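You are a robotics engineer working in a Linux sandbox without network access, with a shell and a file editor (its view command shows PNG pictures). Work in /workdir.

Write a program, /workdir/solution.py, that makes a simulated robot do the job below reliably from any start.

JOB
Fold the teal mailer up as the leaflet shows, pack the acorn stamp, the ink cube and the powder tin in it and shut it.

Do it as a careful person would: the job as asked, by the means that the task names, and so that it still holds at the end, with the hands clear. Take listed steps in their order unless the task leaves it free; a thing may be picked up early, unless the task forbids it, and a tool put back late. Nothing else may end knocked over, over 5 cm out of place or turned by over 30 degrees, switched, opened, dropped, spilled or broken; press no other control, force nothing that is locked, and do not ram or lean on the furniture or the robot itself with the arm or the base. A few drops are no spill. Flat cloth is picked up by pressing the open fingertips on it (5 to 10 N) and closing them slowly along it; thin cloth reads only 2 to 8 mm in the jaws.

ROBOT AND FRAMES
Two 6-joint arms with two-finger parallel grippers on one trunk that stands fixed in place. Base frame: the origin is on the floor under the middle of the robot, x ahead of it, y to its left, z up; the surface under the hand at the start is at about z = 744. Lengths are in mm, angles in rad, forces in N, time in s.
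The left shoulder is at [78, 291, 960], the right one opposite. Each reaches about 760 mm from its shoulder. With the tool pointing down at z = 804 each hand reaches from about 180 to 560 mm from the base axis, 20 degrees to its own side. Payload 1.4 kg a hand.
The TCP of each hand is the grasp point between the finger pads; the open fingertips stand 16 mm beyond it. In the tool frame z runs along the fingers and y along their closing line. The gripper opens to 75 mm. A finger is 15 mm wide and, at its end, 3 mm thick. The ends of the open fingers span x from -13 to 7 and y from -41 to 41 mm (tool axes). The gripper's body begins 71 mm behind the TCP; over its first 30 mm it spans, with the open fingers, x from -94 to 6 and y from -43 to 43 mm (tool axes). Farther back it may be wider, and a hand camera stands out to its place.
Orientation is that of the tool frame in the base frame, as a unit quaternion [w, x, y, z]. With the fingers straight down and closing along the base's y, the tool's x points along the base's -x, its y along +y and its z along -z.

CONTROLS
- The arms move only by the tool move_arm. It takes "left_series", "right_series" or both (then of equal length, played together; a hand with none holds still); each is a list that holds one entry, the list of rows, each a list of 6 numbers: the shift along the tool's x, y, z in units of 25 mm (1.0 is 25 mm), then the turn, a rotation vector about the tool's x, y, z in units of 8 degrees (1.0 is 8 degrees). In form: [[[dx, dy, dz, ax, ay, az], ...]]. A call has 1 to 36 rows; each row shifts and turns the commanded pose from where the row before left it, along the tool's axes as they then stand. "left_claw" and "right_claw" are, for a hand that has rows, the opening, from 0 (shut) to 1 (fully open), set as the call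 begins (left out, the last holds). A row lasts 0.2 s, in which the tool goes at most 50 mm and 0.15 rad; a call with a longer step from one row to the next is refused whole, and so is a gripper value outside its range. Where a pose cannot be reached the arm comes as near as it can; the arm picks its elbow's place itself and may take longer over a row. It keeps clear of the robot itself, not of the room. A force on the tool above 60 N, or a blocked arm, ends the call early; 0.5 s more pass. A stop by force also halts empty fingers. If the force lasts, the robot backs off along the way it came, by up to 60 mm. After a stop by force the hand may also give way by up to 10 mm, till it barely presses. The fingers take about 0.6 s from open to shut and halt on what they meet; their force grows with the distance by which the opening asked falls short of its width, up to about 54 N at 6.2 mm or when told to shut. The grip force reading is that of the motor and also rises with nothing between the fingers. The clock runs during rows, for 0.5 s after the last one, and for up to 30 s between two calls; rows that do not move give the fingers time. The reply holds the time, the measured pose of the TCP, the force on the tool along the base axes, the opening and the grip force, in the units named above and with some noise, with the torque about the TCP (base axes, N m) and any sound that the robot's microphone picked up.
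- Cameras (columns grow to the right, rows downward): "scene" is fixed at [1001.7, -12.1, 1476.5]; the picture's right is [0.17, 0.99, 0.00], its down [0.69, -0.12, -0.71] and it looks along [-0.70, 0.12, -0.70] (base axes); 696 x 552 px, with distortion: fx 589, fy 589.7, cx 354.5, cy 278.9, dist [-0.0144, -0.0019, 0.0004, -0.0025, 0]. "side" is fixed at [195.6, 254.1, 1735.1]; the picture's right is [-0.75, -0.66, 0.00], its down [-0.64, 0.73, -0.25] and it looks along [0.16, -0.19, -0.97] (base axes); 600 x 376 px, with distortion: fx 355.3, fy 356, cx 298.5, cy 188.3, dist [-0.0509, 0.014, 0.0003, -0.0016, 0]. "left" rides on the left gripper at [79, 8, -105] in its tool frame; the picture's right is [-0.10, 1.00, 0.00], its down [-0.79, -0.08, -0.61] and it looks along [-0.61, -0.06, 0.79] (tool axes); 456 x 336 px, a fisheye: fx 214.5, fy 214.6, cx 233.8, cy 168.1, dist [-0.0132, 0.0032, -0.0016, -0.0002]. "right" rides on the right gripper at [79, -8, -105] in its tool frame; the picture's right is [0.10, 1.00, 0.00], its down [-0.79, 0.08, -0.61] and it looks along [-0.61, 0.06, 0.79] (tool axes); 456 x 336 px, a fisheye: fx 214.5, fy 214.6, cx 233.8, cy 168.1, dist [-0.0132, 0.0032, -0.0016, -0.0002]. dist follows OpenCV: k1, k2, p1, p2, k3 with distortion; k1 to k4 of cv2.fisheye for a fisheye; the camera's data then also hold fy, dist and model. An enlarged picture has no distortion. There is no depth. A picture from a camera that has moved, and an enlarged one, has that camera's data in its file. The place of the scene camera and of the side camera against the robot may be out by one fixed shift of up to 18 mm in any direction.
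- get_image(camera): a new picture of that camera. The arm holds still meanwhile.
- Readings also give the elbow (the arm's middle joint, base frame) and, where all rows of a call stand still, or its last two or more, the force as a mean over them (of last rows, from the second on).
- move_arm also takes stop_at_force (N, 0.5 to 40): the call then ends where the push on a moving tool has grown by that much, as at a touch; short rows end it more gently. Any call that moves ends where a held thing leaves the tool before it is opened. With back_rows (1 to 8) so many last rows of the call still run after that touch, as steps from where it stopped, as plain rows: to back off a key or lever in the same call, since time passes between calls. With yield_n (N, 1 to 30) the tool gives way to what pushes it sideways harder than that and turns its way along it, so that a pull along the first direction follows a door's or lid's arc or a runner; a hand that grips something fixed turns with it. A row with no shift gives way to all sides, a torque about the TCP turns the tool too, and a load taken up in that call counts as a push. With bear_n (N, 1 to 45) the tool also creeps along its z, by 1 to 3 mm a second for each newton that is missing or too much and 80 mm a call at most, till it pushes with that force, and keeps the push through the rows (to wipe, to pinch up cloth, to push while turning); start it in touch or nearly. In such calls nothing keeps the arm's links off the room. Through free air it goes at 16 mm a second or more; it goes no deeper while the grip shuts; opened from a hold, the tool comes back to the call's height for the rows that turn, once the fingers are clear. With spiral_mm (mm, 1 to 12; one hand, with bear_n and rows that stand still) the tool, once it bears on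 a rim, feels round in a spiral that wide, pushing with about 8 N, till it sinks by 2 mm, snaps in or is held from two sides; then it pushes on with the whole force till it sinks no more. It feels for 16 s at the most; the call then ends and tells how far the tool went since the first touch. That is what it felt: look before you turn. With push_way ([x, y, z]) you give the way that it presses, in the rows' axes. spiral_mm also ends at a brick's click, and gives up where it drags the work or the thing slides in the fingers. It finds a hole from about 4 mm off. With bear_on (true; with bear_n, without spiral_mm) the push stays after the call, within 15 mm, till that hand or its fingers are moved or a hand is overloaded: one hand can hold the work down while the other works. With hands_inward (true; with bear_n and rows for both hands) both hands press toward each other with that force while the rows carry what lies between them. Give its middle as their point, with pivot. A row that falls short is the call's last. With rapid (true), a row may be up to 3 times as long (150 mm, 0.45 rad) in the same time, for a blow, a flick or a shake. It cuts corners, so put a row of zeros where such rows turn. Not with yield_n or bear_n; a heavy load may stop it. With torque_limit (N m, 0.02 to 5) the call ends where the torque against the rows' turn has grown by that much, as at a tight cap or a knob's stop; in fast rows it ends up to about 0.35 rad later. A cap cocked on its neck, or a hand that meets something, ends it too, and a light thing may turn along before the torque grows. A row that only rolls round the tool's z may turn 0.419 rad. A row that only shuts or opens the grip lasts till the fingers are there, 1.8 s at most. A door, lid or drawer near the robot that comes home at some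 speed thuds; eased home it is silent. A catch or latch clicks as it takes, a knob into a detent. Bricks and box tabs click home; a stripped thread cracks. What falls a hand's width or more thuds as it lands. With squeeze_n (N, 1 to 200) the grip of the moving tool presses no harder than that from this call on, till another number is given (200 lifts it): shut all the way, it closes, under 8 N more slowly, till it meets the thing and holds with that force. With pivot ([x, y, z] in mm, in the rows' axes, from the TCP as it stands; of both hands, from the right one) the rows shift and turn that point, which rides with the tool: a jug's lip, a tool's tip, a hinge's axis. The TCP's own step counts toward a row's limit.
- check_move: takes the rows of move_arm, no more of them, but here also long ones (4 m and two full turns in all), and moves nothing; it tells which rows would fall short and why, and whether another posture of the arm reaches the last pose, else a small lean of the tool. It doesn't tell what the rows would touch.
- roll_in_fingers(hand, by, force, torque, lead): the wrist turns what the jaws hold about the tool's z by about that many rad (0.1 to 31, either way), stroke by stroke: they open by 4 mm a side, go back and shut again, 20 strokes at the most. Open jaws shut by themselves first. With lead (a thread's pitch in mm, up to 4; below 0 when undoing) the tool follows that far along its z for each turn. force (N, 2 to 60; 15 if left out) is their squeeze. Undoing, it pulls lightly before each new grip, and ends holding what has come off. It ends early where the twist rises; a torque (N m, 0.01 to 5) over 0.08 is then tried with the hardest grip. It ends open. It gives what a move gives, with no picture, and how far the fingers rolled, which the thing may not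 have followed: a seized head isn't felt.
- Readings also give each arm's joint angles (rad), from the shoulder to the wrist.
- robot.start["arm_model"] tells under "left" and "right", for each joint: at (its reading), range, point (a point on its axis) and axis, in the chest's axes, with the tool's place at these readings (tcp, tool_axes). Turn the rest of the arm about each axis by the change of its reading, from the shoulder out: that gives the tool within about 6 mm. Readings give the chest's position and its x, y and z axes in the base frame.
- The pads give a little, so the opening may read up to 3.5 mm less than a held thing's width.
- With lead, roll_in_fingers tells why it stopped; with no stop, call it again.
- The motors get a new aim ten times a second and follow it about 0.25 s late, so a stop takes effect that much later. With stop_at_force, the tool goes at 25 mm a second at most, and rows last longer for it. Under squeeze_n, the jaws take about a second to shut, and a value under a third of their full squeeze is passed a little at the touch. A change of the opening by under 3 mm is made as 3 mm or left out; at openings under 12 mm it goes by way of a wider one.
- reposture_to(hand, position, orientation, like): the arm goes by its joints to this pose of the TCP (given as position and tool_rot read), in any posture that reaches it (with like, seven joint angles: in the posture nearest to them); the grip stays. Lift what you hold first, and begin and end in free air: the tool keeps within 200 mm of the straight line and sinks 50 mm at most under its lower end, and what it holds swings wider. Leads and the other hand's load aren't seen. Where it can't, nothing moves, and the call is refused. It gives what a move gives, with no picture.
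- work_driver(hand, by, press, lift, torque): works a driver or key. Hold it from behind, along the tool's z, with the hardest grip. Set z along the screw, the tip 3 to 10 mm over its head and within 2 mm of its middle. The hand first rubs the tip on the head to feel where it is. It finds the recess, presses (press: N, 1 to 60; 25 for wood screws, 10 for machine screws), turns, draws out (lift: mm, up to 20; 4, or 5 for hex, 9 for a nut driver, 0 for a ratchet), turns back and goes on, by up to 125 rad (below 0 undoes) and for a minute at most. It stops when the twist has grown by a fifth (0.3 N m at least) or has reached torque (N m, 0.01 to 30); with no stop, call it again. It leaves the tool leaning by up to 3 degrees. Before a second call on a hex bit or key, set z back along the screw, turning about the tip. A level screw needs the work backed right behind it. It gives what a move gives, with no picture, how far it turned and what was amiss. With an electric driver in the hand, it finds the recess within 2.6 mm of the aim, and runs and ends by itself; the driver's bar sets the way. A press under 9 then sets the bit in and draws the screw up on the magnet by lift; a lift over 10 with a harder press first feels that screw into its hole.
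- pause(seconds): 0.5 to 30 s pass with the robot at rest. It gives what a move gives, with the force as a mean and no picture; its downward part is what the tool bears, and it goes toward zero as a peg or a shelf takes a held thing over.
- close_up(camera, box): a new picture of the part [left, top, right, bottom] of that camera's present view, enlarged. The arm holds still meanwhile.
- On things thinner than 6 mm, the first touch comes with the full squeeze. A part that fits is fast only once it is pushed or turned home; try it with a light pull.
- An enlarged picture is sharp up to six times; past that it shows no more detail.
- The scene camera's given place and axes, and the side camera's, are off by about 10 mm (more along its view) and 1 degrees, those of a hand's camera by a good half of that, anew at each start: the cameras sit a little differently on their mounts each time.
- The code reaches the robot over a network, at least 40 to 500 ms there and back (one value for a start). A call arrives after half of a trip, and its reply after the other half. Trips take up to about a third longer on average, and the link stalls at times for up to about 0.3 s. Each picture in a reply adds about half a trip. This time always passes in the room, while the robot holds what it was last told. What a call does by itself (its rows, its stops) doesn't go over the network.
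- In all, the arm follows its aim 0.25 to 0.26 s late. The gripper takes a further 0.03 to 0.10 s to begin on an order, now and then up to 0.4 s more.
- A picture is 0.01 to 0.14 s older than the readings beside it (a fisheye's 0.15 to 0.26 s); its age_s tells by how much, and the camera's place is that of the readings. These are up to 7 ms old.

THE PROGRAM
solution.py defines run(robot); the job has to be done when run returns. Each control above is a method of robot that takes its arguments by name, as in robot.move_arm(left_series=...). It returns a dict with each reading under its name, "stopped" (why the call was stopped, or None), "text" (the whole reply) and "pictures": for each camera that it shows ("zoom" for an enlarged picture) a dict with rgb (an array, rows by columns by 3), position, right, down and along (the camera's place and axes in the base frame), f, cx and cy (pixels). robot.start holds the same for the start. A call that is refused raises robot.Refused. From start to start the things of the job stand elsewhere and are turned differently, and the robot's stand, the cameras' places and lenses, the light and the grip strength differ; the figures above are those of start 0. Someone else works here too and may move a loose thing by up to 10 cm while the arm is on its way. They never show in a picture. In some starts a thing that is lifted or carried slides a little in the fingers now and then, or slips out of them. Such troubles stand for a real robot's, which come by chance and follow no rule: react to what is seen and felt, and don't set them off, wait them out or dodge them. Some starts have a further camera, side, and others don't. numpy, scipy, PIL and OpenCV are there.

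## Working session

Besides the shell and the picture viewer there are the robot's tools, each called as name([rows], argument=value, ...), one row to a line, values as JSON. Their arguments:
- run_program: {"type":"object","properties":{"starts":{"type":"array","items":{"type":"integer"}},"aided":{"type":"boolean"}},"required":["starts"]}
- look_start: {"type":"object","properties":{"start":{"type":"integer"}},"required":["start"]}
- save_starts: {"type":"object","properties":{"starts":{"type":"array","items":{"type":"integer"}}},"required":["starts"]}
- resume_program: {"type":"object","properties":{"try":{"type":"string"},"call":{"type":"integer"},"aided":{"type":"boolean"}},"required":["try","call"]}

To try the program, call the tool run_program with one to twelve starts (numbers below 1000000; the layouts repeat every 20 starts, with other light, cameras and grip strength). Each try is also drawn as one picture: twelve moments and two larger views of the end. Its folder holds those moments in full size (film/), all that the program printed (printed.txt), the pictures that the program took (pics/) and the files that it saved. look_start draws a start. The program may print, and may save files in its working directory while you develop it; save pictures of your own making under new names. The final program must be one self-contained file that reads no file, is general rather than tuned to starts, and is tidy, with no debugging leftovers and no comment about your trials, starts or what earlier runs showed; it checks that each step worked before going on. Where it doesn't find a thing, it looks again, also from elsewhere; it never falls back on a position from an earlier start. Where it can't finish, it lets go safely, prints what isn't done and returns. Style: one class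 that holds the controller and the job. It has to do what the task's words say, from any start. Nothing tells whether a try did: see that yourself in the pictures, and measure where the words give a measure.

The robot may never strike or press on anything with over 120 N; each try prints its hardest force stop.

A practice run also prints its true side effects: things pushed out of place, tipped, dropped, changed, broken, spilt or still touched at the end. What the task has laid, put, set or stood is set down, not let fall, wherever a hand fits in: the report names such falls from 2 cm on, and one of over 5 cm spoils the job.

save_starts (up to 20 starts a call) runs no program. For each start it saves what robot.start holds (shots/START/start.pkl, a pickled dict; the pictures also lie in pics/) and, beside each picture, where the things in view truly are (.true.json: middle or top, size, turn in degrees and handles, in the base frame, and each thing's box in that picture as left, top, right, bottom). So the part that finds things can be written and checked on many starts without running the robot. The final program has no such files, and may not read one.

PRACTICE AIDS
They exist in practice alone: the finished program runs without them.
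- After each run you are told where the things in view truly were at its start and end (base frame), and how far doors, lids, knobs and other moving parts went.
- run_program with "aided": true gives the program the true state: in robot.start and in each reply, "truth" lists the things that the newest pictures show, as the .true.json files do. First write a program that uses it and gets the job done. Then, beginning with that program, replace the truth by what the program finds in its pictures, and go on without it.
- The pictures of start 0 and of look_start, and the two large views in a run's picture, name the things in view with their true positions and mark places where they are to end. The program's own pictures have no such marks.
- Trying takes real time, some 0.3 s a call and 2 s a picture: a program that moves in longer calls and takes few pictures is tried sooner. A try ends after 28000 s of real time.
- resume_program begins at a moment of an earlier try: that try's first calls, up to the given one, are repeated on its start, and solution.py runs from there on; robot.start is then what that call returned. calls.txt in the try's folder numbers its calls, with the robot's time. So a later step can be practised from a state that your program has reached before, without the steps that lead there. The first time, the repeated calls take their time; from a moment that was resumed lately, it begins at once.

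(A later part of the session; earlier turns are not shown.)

```bash
cd /workdir && sed -n 520,1050p dev/sol.py
```

```text
        """How far beyond each point the ray to it first meets the mailer."""
        reach = np.full(len(points), np.inf)
        for number, (turn, shift) in enumerate(zip(*frames)):
            start, rays = (eye - shift) @ turn, unit(points - eye) @ turn
            length = (np.copysign(1.5, start[2]) - start[2]) / (rays[:, 2] + 1e-9)
            u, v = np.clip(2 * (start[:2] + rays[:, :2] * length[:, None]) + 600.5, 0, 1199).astype(int).T
            reach = np.where((self.labels[v, u] == number) & (length > 0), np.minimum(reach, length), reach)
        return reach - np.linalg.norm(points - eye, axis=1)

    def edges(self, camera, folds):
        """The rim points in view: numbers, flat and true places, ways out, and which border on the table."""
        frames, eye = self.panel_frames(folds), camera['position']
        turns, shifts = frames[0][RIM_PANEL], frames[1][RIM_PANEL]
        flat = RIM + 1.5 * Z * np.sign(((eye - shifts) * turns[..., 2]).sum(1))[:, None]
        points, out = np.einsum('nij,nj->ni', turns, flat) + shifts, np.einsum('nij,nj->ni', turns, RIM_OUT)
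        slant = abs((unit(points - eye) * turns[..., 2]).sum(1))
        beyond = self.depth(frames, eye, points + 6 * out)
        keep = np.flatnonzero((self.depth(frames, eye, points - out) > -3) & (beyond > 5) & (slant > .17))
        return keep, flat[keep], points[keep], out[keep], np.isinf(beyond[keep])

    def seek(self, camera, reach, turn):
        """Moves the mailer's place to where its outline best matches the picture, within these bounds."""
        _, _, points, out, outer = self.edges(camera, self.folds)
        origin = self.frame()[0]
        points, out = points[outer][::3] - origin, out[outer][::3]
        steps = np.linspace(-reach, reach, 2 * int(reach // 14) + 5)
        shifts = grid(steps, steps, 0).reshape(-1, 1, 3)
        best = (-np.inf, ZERO, 0)
        for yaw in np.radians(np.linspace(-turn, turn, 2 * int(turn // 5) + 3)):
            inside, outside = (sample(camera['share'], project(camera, origin + shifts + (points + d * out) @ rot(yaw * Z).T))
                               for d in (-10, 10))
            score = np.nansum(inside - outside, 1)
            best = max(best, (score.max(), shifts[score.argmax(), 0], yaw), key=lambda entry: entry[0])
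        self.estimate[PLACE] += [*best[1], best[2]]

    def silhouette(self, camera, folds):
        turns, shifts = (part[RIM_PANEL] for part in self.panel_frames(folds))
        pixels = np.round(16 * project(camera, np.einsum('nij,nj->ni', turns, RIM) + shifts)).astype('i4')
        inside = np.zeros(camera['share'].shape, 'u1')
        for number in NUMBER.values():
            cv2.fillPoly(inside, [pixels[RIM_PANEL == number]], 1, shift=4)
        return inside > 0

    def settle(self, camera):
        """The folds, within their play, whose silhouette matches the picture best."""
        def merit(folds):
            stray = np.square((folds - self.folds) / (self.play + 1e-6)).sum()
            return np.nansum(camera['share'][self.silhouette(camera, folds)]) - 40 * stray

        folds, moves = self.folds, np.diag(self.play)[self.play > 2]
        if self.play[NUMBER['back']] and self.play[NUMBER['lid']]:
            moves = [*moves, 4. * np.array([(name == 'back') - 1.3 * (name == 'lid') for name in PANELS])]
        for span in (3, 1.5, .7):
            for move in moves:
                folds = max((folds + move * part for part in np.linspace(-span, span, 7)), key=merit)
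        return folds

    def fit(self, camera, doubt, start, windows):
        """Fits the camera's place and the folds that have play to the edges in the picture.

        Gives the camera's motion, its remaining doubt, the folds, their play and the share of the outline found.
        """
        free = np.flatnonzero(self.play)
        prior = np.diag(np.r_[np.zeros(6), self.play[free] ** -2])
        prior[:6, :6] = np.linalg.inv(doubt)
        change = np.r_[np.zeros(6), (start - self.folds)[free]]
        nudges = np.r_[[.1] * 3, [1e-3] * 3, [.1] * len(free)]

        def folds(values):
            angles = self.folds.copy()
            angles[free] += values[6:]
            return angles

        def pixels(values, flat):
            turns, shifts = (part[RIM_PANEL[keep]] for part in self.panel_frames(folds(values)))
            return project(shifted(camera, values), np.einsum('nij,nj->ni', turns, flat) + shifts)

        for window in windows:
            keep, flat, _, _, outer = self.edges(shifted(camera, change), folds(change))
            here = pixels(change, flat)
            normals = unit(pixels(change, flat + np.cross(Z, RIM_OUT[keep])) - here)[:, ::-1] * [1, -1]
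            normals *= np.sign((normals * (pixels(change, flat + RIM_OUT[keep]) - here)).sum(1))[:, None]
            offsets = np.arange(-window - 1, window + 1.1, .25)
            line = here[:, None] + normals[:, None] * offsets[:, None]
            if window > 4:
                profile = 30 * sample(camera['share'], line)
            else:
                profile = sample(camera['teal'], line)
            drop = profile[:, :-8] - profile[:, 8:]
            in_view = np.isfinite(drop[:, drop.shape[1] // 2])
            drop = np.nan_to_num(np.where(outer[:, None], drop, abs(drop) * (window <= 4)))
            index = (drop * (1 - .3 * (offsets[4:-4] / window) ** 2 * (window > 4))).argmax(1)
            miss = offsets[4:-4][index]
            found = in_view & (drop.max(1) > (7 if window > 4 else 4.5)) & (abs(miss) < window)
            slope = np.column_stack([((pixels(change + n, flat) - here) * normals).sum(1) / n.sum()
                                     for n in np.diag(nudges)])
            noise, step = max(.5, window / 5), 0 * change
            for softness in (4, 2, 1, 1):
                weight = found * np.where(outer, .12, .04) / (noise ** 2 + ((miss - slope @ step) / softness) ** 2)
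                sureness = prior + slope.T @ (weight[:, None] * slope)
                step = np.linalg.solve(sureness, slope.T @ (weight * miss) - prior @ change)
            change = change + step
        good = found & (abs(miss) < 1.6)
        self.debug = (here, in_view, outer, good)
        left_over, play = np.linalg.inv(sureness), 0 * self.play
        play[free] = np.minimum(self.play[free], np.hypot(np.sqrt(left_over.diagonal()[6:]), 3))
        return change[:6], left_over[:6, :6], folds(change), play, good[outer].sum() / (in_view[outer].sum() + 5)

    def loosen(self, shift):
        """Allows for the mailer having slid by about so much."""
        self.doubt[PLACE, PLACE] += np.diag([shift, shift, 0, shift / 150]) ** 2

    def look(self, hand, slid=2, search=False):
        """Updates the mailer's place, its folds and the arm's errors; says whether the picture fitted."""
        camera, read = self.develop(self.picture(hand)), self.chain(hand, self.joints(hand))
        before, results = (self.estimate, self.doubt), []
        for reach in (0, 35, 120):
            self.estimate, self.doubt = before[0].copy(), before[1].copy()
            self.loosen(slid + reach / 3)
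            if reach:
                self.seek(camera, reach, reach / 3)
            lever = np.zeros((6, len(self.estimate)))
            lever[:, PLACE] = -carry(camera['position'] - self.frame()[0])[:, [0, 1, 2, 5]]
            lever[:, ERRORS[hand]] = carry(camera['position'] - read[0]) @ self.error_basis(hand, *read)
            doubt = lever @ self.doubt @ lever.T + np.diag([.7] * 3 + [.004] * 3) ** 2
            windows = (24, 18, 13, 9, 6, 4, 3, 3)[0 if search or reach else 2:]
            motion, left_over, folds, play, share = self.fit(camera, doubt, self.settle(camera), windows)
            gain = self.doubt @ lever.T @ np.linalg.inv(doubt)
            results.append((share - reach / (5000 if search else 500), self.estimate + gain @ motion,
                            self.doubt - gain @ (doubt - left_over) @ gain.T, folds, play))
            if share > (.75 if search else .5):
                break
        best = max(results, key=lambda result: result[0])
        self.estimate, self.doubt, self.folds, self.play = best[1:] if best[0] > .5 else (*before, self.folds, self.play)
        return best[0] > .5

    def fold(self, name):
        return self.folds[NUMBER[name]]

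    def expect(self, angles, play=6):
        """Notes at what angles these folds should now stand, give or take `play`."""
        for name, angle in angles.items():
            self.folds[NUMBER[name]], self.play[NUMBER[name]] = angle, play

    def inspect(self, hand, slid=4, views=None):
        """Looks at the mailer from above, and from elsewhere if that picture doesn't fit."""
        k = SIDE[hand]
        for x, y, z in views or ((130, -20, 150), (170, 20, 170), (110, -50, 200)):
            self.to(hand, leaning(-20 * k, 10, -Y), (k * x, y, z))
            if self.look(hand, slid, search=True):
                return
        raise Trouble("the mailer doesn't look as it should")

    def calibrate(self, hand):
        """Learns an arm's errors by looking at the mailer with the wrist in various postures."""
        k = SIDE[hand]
        self.claw[hand] = 1.
        for number, (x, y, z, to_x, to_y, camera) in enumerate((
                (-20, 60, 130, 10, 10, -X), (-20, 130, 80, 15, 45, -X), (-20, 130, 80, 20, -10, -X),
                (-70, 45, 80, 15, 0, -k * Y), (30, 60, 70, 5, 35, -k * Y))):
            place = self.frame()[0]
            point = vec(np.clip(place[0], 340, 420) + x, place[1] - k * y, place[2] + z)
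            self.go(hand, Aim(point, leaning(to_x, k * to_y, camera), TIP, ZERO))
            if number == 0:
                self.find_mount(hand)
            self.look(hand, slid=1, search=True)

    def find_mailer(self):
        self.park(RIGHT)
        for x, y in ((390, 170), (340, 90), (430, 250)):
            self.go(LEFT, Aim(vec(x, y, 920), leaning(-10, 0, -X), TIP, ZERO), claw=1)
            self.estimate[PLACE][:2] = 380, 170
            self.seek(self.develop(self.picture(LEFT)), 200, 180)
            if self.look(LEFT, slid=20, search=True):
                break
        else:
            raise Trouble("the mailer isn't in view")
        self.calibrate(LEFT)
        self.park(LEFT)
        self.calibrate(RIGHT)

    # ---- Making room

    def chart(self, cameras):
        """Maps how far each spot of the table is from any sharp edge but the mailer's own."""
        origin, turn = self.frame()
        spots = grid(*CHART, origin[2] - 1.5)
        u, v = np.moveaxis(np.clip(2 * (spots - origin) @ turn[:, :2] + 600, 0, 1199).astype(int), 2, 0)
        rooms = []
        for camera in cameras:
            light = (70 * np.log1p(cv2.GaussianBlur(camera['rgb'].astype('f4'), (0, 0), 1.3) / 15)).astype('u1')
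            seen = distance(np.isnan(camera['share'])) > 14
            edge = (cv2.Canny(light, 13, 22, L2gradient=True) > 0) & seen
            edge &= distance(self.silhouette(camera, self.folds)) > 4
            edge, seen = (sample(mask.astype('f4'), project(camera, spots)) > .2 for mask in (edge, seen))
            edge &= distance(self.labels[v, u] < 255) > 4
            _, parts, sizes, _ = cv2.connectedComponentsWithStats((distance(edge) < 2).astype('u1'))
            edge &= sizes[parts, 2:4].max(2) > 16
            seen &= np.linalg.norm(spots - camera['position'], axis=2) < 620
            rooms.append(np.where(seen, 2 * distance(edge), np.inf))
        self.room = np.take_along_axis(np.sort(rooms, 0), np.isfinite(rooms).sum(0)[None] // 2, 0)[0]

    def laid(self, places, points):
        """The x and y of these points of the mailer at each of these places (x, y, yaw in degrees)."""
        (x, y, yaw), (right, back) = places.T[..., None], np.transpose(points)[:2]
        return x + right * cos(yaw) - back * sin(yaw), y + right * sin(yaw) + back * cos(yaw)

    def clearance(self, places, outline):
        return self.room[tuple(np.clip((value - span[0]) / 2, 0, len(span) - 1).astype(int)
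                               for value, span in zip(self.laid(places, outline), CHART))].min(1)

    def place(self):
        x, y, _, yaw = self.estimate[PLACE]
        return vec(x, y, (np.degrees(yaw) + 270) % 360 - 270)

    def cramp(self, places):
        """By how much the base plate would be in the way of the hand in front, or of the rising panels."""
        x = self.laid(places, [(25, -111), (-118, -108), (-143, -94), (-218, -48)])[0]
        return (vec(40, 0, 0, 0) + self.plate - x).max(1).clip(0)

    def best_place(self, outline, wish, spread):
        """The place nearest to `wish` that has room for this outline and for the hand in front, and a free way there."""
        places = np.stack(np.meshgrid(np.arange(262, 470, 4.), np.arange(40, 280, 10.), np.arange(-112, -58, 4.)), -1)
        places = np.vstack([self.place(), places.reshape(-1, 3)])
        core = outline.clip(None, (230, 243, 0))
        cost = np.square((places - wish) / spread).sum(1) + 3 * self.cramp(places) ** 2
        cost += np.square(self.cramp(places - 30 * X) / 7)
        cost += np.interp(self.clearance(places, core), [2, 4], [300, 0])
        cost += np.interp(self.clearance(places, outline), [4, 10, 22], [35, 7, 0])
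        for part in (.35, .7):
            cost += 40 * (self.clearance(places[0] + part * (places - places[0]), core) < 2)
        return places[cost.argmin()]

    def survey(self):
        cameras = []
        for hand, places in ((RIGHT, (-70,)), (LEFT, (120, 320))):
            self.park(OTHER[hand])
            for y in places:
                for x, lean in ((350, -22), (440, 18)):
                    self.go(hand, Aim(vec(x, y, self.frame()[0][2] + 170), leaning(lean, 0, -X), TIP, ZERO), claw=0)
                    cameras.append(self.develop(self.picture(hand)))
        self.chart(cameras)

    def haul(self, hand, goal):
        """Slides the mailer over the table to a place, by the hand that pinches it."""
        origin, way, aim = self.frame()[0], goal - self.place(), self.aims[hand]
        shift, turn, before = way * (1, 1, 0), np.radians(way) * Z, self.lag(hand, aim)
        self.go(hand, *[aim._replace(point=origin + shift * t + rot(turn * t) @ (aim.point - origin), axes=rot(turn * t) @ aim.axes)
                        for t in np.linspace(0, 1, 3 + int(np.linalg.norm(way * (1, 1, 2)) / 12))], step=15)
        self.catch_up(hand, before)
        self.estimate[PLACE] += [*shift, turn[2]]
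        self.loosen(5)

    def catch_up(self, hand, allowed=ZERO):
        """Aims farther for a moment, until a hand that trails over the table is there."""
        goal = self.aims[hand]
        for _ in range(3):
            lag = (self.lag(hand, goal) - allowed) * (1, 1, 0)
            if np.linalg.norm(lag) < 3 or self.load(hand) > 22:
                break
            self.go(hand, self.aims[hand]._replace(point=self.aims[hand].point + .8 * lag), step=8)
        self.go(hand, goal, step=10)

    def pushes(self, nook, goal):
< truncated 13 characters >shes at one nook: how far each would leave the mailer from the goal, its hand, stroke and outcome."""
        spot, (heading, leeway, run_up) = vec(*nook[:2], 0), nook[2:]
        start, landing = (self.aim(spot - back * compass(heading), np.eye(3)).point for back in (0, run_up))
        room = min(12, *self.clearance(np.array([self.place(), goal]), RIM))
        if self.clearance(landing[None], [ZERO]) < 5:
            return
        for angle in self.place()[2] + heading + np.linspace(-leeway, leeway, 9):
            yaw = self.place()[2]
            for length in range(5, 160, 5):
                arm, end = rot(np.radians(yaw) * Z) @ (spot - 55 * Y), start + length * compass(angle)
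                yaw += np.degrees(5 * np.cross(arm, compass(angle))[2] / (130 ** 2 + arm @ arm))
                place = vec(*(end - rot(np.radians(yaw) * Z) @ spot)[:2], yaw)
                reach, hand = min((np.linalg.norm(([landing, end] - arm['point'][0])[:, :2], axis=1).max(), hand)
                                  for hand, arm in self.arms.items())
                if abs(angle - yaw - heading) > leeway + 5 or min(landing[0], end[0]) < 215 or reach > 660:
                    break
                cramped = max(0, room - self.clearance(place[None], RIM)[0])
                yield np.linalg.norm((goal - place) * (1, .8, 2.3)) + 2 * cramped, nook, hand, end - start, place

    def shove(self, nook, hand, stroke, place):
        """Sets a fingertip on the table at a nook of the flat mailer and slides it along."""
        self.park(OTHER[hand])
        spot, run_up = vec(*nook[:2], -2), nook[4] * compass(nook[2])
        outward = (self.aim(spot, np.eye(3)).point + stroke / 2 - self.arms[hand]['point'][0]) * (1, 1, 0)
        reach = np.linalg.norm(outward) + abs(stroke @ unit(outward)) / 2
        outward, stroke = [unit(outward), stroke] @ self.frame()[1]
        lean = np.interp(reach, [420, 660], [28, 45], left=0)
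        axes = facing(outward * sin(lean) - Z * cos(lean), -outward)
        spot, force = spot + 6.7 * sin(lean) * Z, 3 * unit(stroke) - 5 * Z
        self.to(hand, axes, spot - run_up + 60 * Z, claw=0)
        self.look(hand)
        self.to(hand, axes, spot - run_up + 8 * Z)
        self.go(hand, self.aim(spot - run_up, axes, -4 * Z), self.aim(spot, axes, 3 * unit(run_up) - 5 * Z),
                self.aim(spot + unit(stroke), axes, force), self.aim(spot + stroke, axes, force), step=7)
        self.catch_up(hand)
        self.shift(hand, 6 * Z - 4 * unit(stroke), 110 * Z, step=20)
        self.estimate[PLACE] += [*(place - self.place())[:2], 0, np.radians(place - self.place())[2]]
        if not self.look(hand, 4 + np.linalg.norm(stroke) / 8, search=True):
            self.inspect(hand)

    def lay_out(self):
        """Pushes the flat mailer, bit by bit, to where both hands can work on it."""
        if self.room is None:
            self.spot(THINGS)
            self.survey()
        goal = self.best_place(np.vstack([RIM, (25, -119, 0), (-25, -119, 0)]), vec(380, 130, -84), vec(30, 60, 12))
        nooks = list(NOOKS)
        for count in range(14):
            before = self.place()
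            best = min((push for nook in nooks for push in self.pushes(nook, goal)), key=lambda push: push[0], default=None)
            miss = np.linalg.norm((goal - before) / (6, 12, 3)) + self.cramp(before[None])[0] / 3
            if best is None or miss < 1.5 + count / 10:
                break
            self.shove(*best[1:])
            if np.linalg.norm(self.place() - before) < np.linalg.norm(best[-1] - before) / 4 - 1:
                nooks.remove(best[1])
        if np.linalg.norm((goal - self.place()) / (6, 12, 3)) > 5:
            raise Trouble("the mailer doesn't slide into place")

    # ---- Ways to handle card

    def hold(self, hand, x, y, force, axes):
        """Presses the mailer on the table with the shut fingertips."""
        self.to(hand, axes, (x, y, 90), claw=0)
        self.look(hand)
        point = vec(x, y, 1.5 + abs(axes[2]) @ (6.7, 2.5, 0))
        self.to(hand, axes, point + 12 * Z)
        self.go(hand, *[self.aim(point, axes, force * part) for part in (0, .3, .6, 1)], step=10)

    def hold_floor(self, hand):
        k = SIDE[hand]
        if not self.aims[hand].force.any():
            self.hold(hand, 25 * k, 0, vec(-2 * k, 0, -36), leaning(-35 * k, 8, k * X))

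    def pinch(self, hand, aim):
        """Shuts the fingers at an aim; says whether card is between them."""
        self.go(hand, *[aim] * 4, claw=0)
        return 1 < self.gap(hand) < 5

    def unhold(self, hand, height=85):
        self.shift(hand, ZERO, step=12)
        self.shift(hand, height * Z)

    def lever_up(self, hand, hinge, way, radius, angle, camera, claw, tilt, push, veer=0):
        """Sets a fingertip against the cut edge of a flat panel and swings the panel up by that edge.

        Once the edge is off the table, the hand leans aside by `veer`.
        """
        def at(point, force=ZERO, lifted=0):
            axes = leaning(tilt * way[0] + np.interp(lifted, [4, 24], [0, veer]), tilt * way[1], camera)
            return self.aim(point, axes, force, pad(axes, way, claw) - 6 * X * (veer > 0))

        edge = hinge - radius * way - Z
        start = edge - np.clip(at(edge).point[0] - 195, 6, 11) * way
        self.go(hand, at(edge + 60 * Z, lifted=24), claw=claw)
        self.go(hand, at(start + 25 * Z))
        self.look(hand)
        self.go(hand, at(start + 8 * Z))
        self.go(hand, at(start), at(start + 2 * way, -4 * Z), at(edge, 7 * way - 4 * Z), at(edge, push * way - 2 * Z), step=5)
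        arc = {t: swung(way, t) for t in range(2, angle + 1, 2)}
        self.go(hand, *[at(hinge - Z - radius * inward, push * inward + 1.8 * onward, t)
                        for t, (inward, onward) in arc.items()], step=8)
        self.go(hand, at(hinge + unit(self.tip(hand) - hinge) * (radius + 12), lifted=angle), step=15)

    def sweep(self, hand, axes, tip, hinge, way, radius, start, end, deep=0, push=0, **options):
        """Follows a panel's edge round its hinge, with the fingers `deep` past the edge."""
        fingers, aims = unit(way * (axes[:, 2] @ way) + Z * axes[2, 2]), []
        for t in np.linspace(start, end, int(abs(start - end) / 8) + 2):
            inward, onward = swung(way, t)
            point = hinge - radius * inward + deep * (fingers if fingers @ onward < 0 else inward) - 1.5 * onward
            aims.append(self.aim(point, axes, push * (onward + max(0, cos(t)) * inward), tip))
        self.go(hand, *aims, step=15, **options)

    def bear_down(self, hand, aims, height):
        """Presses on from aim to aim, till the fingertip is down at about this height."""
        for aim in aims:
            self.go(hand, aim, step=5)
            if self.tip(hand)[2] - .3 * self.load(hand) < height or self.load(hand) > 42:
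                break

    # ---- Front and back walls

    def raise_front(self):
        """Lifts floor and front wall about the back crease, pinches the wall, and lays the floor down again."""
        if self.cramp(self.place()[None]) > 7:
            self.lay_out()
        self.park(LEFT)
        x = -25 if 232 < self.aim((-25, -111, 0), np.eye(3)).point[0] < 300 else 25
        hinge, radius, axes = vec(x, 54, 0), 165.5, leaning(12, 10, -X)
        hold_back = partial(self.hold, RIGHT, x + 56, 100, vec(0, -3, -36), leaning(-45, -8, X + .6 * Y))
        follow = partial(self.sweep, LEFT, axes, pad(axes, Y, .7), hinge, Y, claw=.7)

        def wall(floor, slope):
            point = hinge - 108 * swung(Y, floor)[0] - 31 * swung(Y, slope)[0]
            return self.aim(point, facing(swung(Y, slope)[0] + .18 * X, -X))

        hold_back()
        for tilt, push in ((2.5, 7), (5, 7), (1, 6), (3.5, 10)):
            self.lever_up(LEFT, hinge + 6 * X, Y, radius, 66, -X, 1, tilt, push, veer=13)
            follow(radius + 16, 66, 55)
            self.expect({'floor': 17}, 9)
            self.expect({'front': 0}, 4)
            self.look(LEFT)
            if self.fold('floor') < 11:
                follow(radius + 16, 55, 30)
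                continue
            follow(radius + 14, 55, self.fold('floor') + 3)
            self.to(LEFT, axes, hinge - radius * swung(Y, self.fold('floor') - 2)[0] - (0, 11, 20), tip=pad(axes, Y, .7))
            follow(radius, self.fold('floor'), 70, 24, 2)
            if self.pinch(LEFT, wall(68, 76)):
                break
            follow(radius + 16, 66, 40)
        else:
            self.plate += 7
            raise Trouble("the front edge doesn't come up")
        for again in (False, True):
            if again:
                hold_back()
                self.go(LEFT, *[wall(floor, 70 + floor / 2) for floor in (10, 25, 40, 55, 72)], step=15)
            self.go(LEFT, *[wall(floor, 84) for floor in (60, 50, 38)], step=15)
            self.unhold(RIGHT, 30)
            self.shift(RIGHT, vec(100, 0, 50), vec(190, -50, 100))
            self.haul(LEFT, self.place() - 14 * self.frame()[1][:, 1])
            self.go(LEFT, *[wall(floor, 88) for floor in (28, 18, 9, 0)],
                    *[wall(0, slope) for slope in (100, 110, 120, 105, 90)], step=15)
            self.haul(LEFT, self.best_place(RIM.clip((-230, -56, 0), (230, 195, 0)), vec(378, 130, -84), vec(15, 50, 8)))
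            self.go(LEFT, wall(0, 78), wall(0, 62), step=15)
            self.expect({'front': 60, 'back': 22, 'lid': 0})
            self.expect({'floor': 0}, 0)
            self.inspect(RIGHT, views=((240, -20, 150), (270, 30, 170)))
            if self.fold('back') + .6 * self.fold('lid') > 14:
                break
        self.grip(LEFT, .5)
        self.shift(LEFT, vec(0, -22, 48), vec(-30, -10, 110), vec(-220, 30, 130))

    def crease_front(self):
        """Bends the front wall flat onto the floor, so that it springs back to upright."""
        axes, hinge = leaning(22, 10, -X), vec(-50, -54, 0)
        tip = pad(axes, Y, .5)

        def over(angle, force=0):
            push = 4 * sin(angle) * Y - force * Z if force else ZERO
            return self.aim(hinge + 3 * Z - 51 * swung(Y, angle)[0], axes, push, tip)

        self.hold(RIGHT, 42, 28, vec(0, -2, -38), leaning(-45, 10, X))
        self.to(LEFT, axes, (-150, -90, 110), (-50, -105, 75), tip=tip, claw=.5)
        self.look(LEFT)
        self.to(LEFT, axes, (-50, -105, 25), tip=tip)
        self.sweep(LEFT, axes, tip, hinge, Y, 57.5, 50, 115, 13, 4)
        self.go(LEFT, over(122, 2), over(134, 4), step=6)
        self.bear_down(LEFT, [over(angle, force) for angle, force in np.linspace((140, 10), (168, 36), 9)], 13)
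        self.go(LEFT, over(140), over(110), over(80), step=12)
        self.to(LEFT, axes, (-50, -72, 42), (-50, -101, 42), (-50, -101, 42), (-50, -85, 46), tip=tip, step=10)
        self.to(LEFT, axes, (-50, -85, 100), (-170, -50, 110), tip=tip)
        self.expect({'front': 80, 'left front ear': -38, 'right front ear': -38})

    def raise_back(self):
        """Takes the lid by its wing and cranks the back wall over, with the lid kept upright."""
        axes, hinge = leaning(15, 0, X), vec(-100, 54, 0)
        tip = pad(axes, -Y, .8)
        self.to(LEFT, leaning(20, 10, -Y), (-150, 0, 160))
        self.hold(RIGHT, 25, -29, vec(0, 2, -38), leaning(-38, 32, X))
        self.inspect(LEFT, views=((150, 0, 160), (180, 30, 180)))
        start = self.fold('back') - 3
        behind = hinge - 151 * swung(-Y, start)[0] + vec(-7, 17, -18)
        self.to(LEFT, axes, (-107, 110, behind[2] + 65), behind + 60 * Z, behind, tip=tip, claw=.8)
        self.sweep(LEFT, axes, tip, hinge, -Y, 151, start, 80, 20, 2)

        def crank(wall, lid, press=0, push=0):
            inward, onward = swung(-Y, wall)
            return self.aim(hinge - 58 * inward - 25 * swung(-Y, lid)[0], leaning(15, lid - 90, X),
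                            push * onward - press * Z, TIP + 43 * vec(-sin(15), 0, cos(15)))

        if not self.pinch(LEFT, crank(83, 83, 0, 4)):
            raise Trouble("the lid's wing isn't between the fingers")
        self.go(LEFT, crank(100, 98, 0, 4), crank(115, 110, 0, 5), crank(130, 115, 0, 7), step=8)
        self.bear_down(LEFT, [crank(*values, 9) for values in np.linspace((140, 111, 2), (167, 90, 24), 8)], 37)
        self.robot.pause(seconds=2)
        self.go(LEFT, crank(150, 90, 0, 6), crank(130, 85, 0, 4), crank(110, 80, 0, 2), crank(95, 72), crank(79, 64), step=8)
        self.grip(LEFT, .6)
        self.shift(LEFT, vec(-70, 0, 30), vec(-100, -50, 30))
        self.expect({'back': 80, 'lid': -28, 'left back ear': -38, 'right back ear': -38})
        self.unhold(RIGHT, 100)

    def fold_ears(self, hand):
        """Bends the two ears of one side far in, so that they spring back to a right angle."""
        k = SIDE[hand]
        if self.aims[hand].force.any():
            self.unhold(hand)
        self.inspect(hand)
        self.to(hand, leaning(-25 * k, 0, -Y), (200 * k, -20, 110), claw=0)
        self.hold_floor(OTHER[hand])

        def push(j, angle, clear=4, axes=None):
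            along, onward = vec(k * cos(angle), -j * sin(angle), 0), vec(-k * sin(angle), -j * cos(angle), 0)
            point = vec(92.4 * k, 55 * j, np.interp(angle, [-10, 105, 166], [12, 30, 24]) + 2 * (clear > 6))
            point += (37 * along if angle > 0 else 50 * along - 13 * k * X) - clear * onward
            if axes is None:
                axes = leaning(-36 * k, np.interp(angle, [50, 120], [0, 18] if j > 0 else [10, 0]), k * X)
            return self.aim(point, axes, 2 * onward)

        def bend(j, start):
            self.to(hand, steep, (165 * k, 60 * j, 70))
            self.look(hand)
            self.go(hand, self.aim((152 * k, (70 - start) * j, 25), steep), push(j, start, 20), step=20)
            for angles in (np.linspace(start, 72, 11), np.linspace(80, 166, 9)):
                self.go(hand, *[push(j, t) for t in angles], step=12)
                if np.linalg.norm(self.lag(hand, self.aims[hand])) > 15:
                    return False
            return True

        low, steep = leaning(-60 * k, 0, -Y), leaning(-36 * k, 0, k * X)
        self.to(hand, low, (190 * k, 90, 60))
        self.look(hand)
        self.to(hand, low, (160 * k, 115, 20))
        self.go(hand, push(1, -40, 30, low), *[push(1, t, 7, low) for t in np.linspace(-40, 85, 10)], step=12)
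        self.to(hand, low, (135 * k, 70, 24), (175 * k, 70, 60), (175 * k, 60, 80))
        self.expect({hand + ' back ear': 38, 'back': 82})
        for j, start, name in ((1, 15, 'back'), (-1, -40, 'front')):
            for _ in range(3):
                if bend(j, start):
                    break
                self.to(hand, steep, (160 * k, 60 * j, 40), (160 * k, 30 * j, 75), (75 * k, 35 * j, 75))
                self.to(hand, steep, *[(75 * k, y * j, z) for y, z in ((35, 47), (62, 47), (45, 50), (45, 75))], step=12)
                start = min(start, -15)
            else:
                raise Trouble(f"the {name} ear doesn't go round")
```

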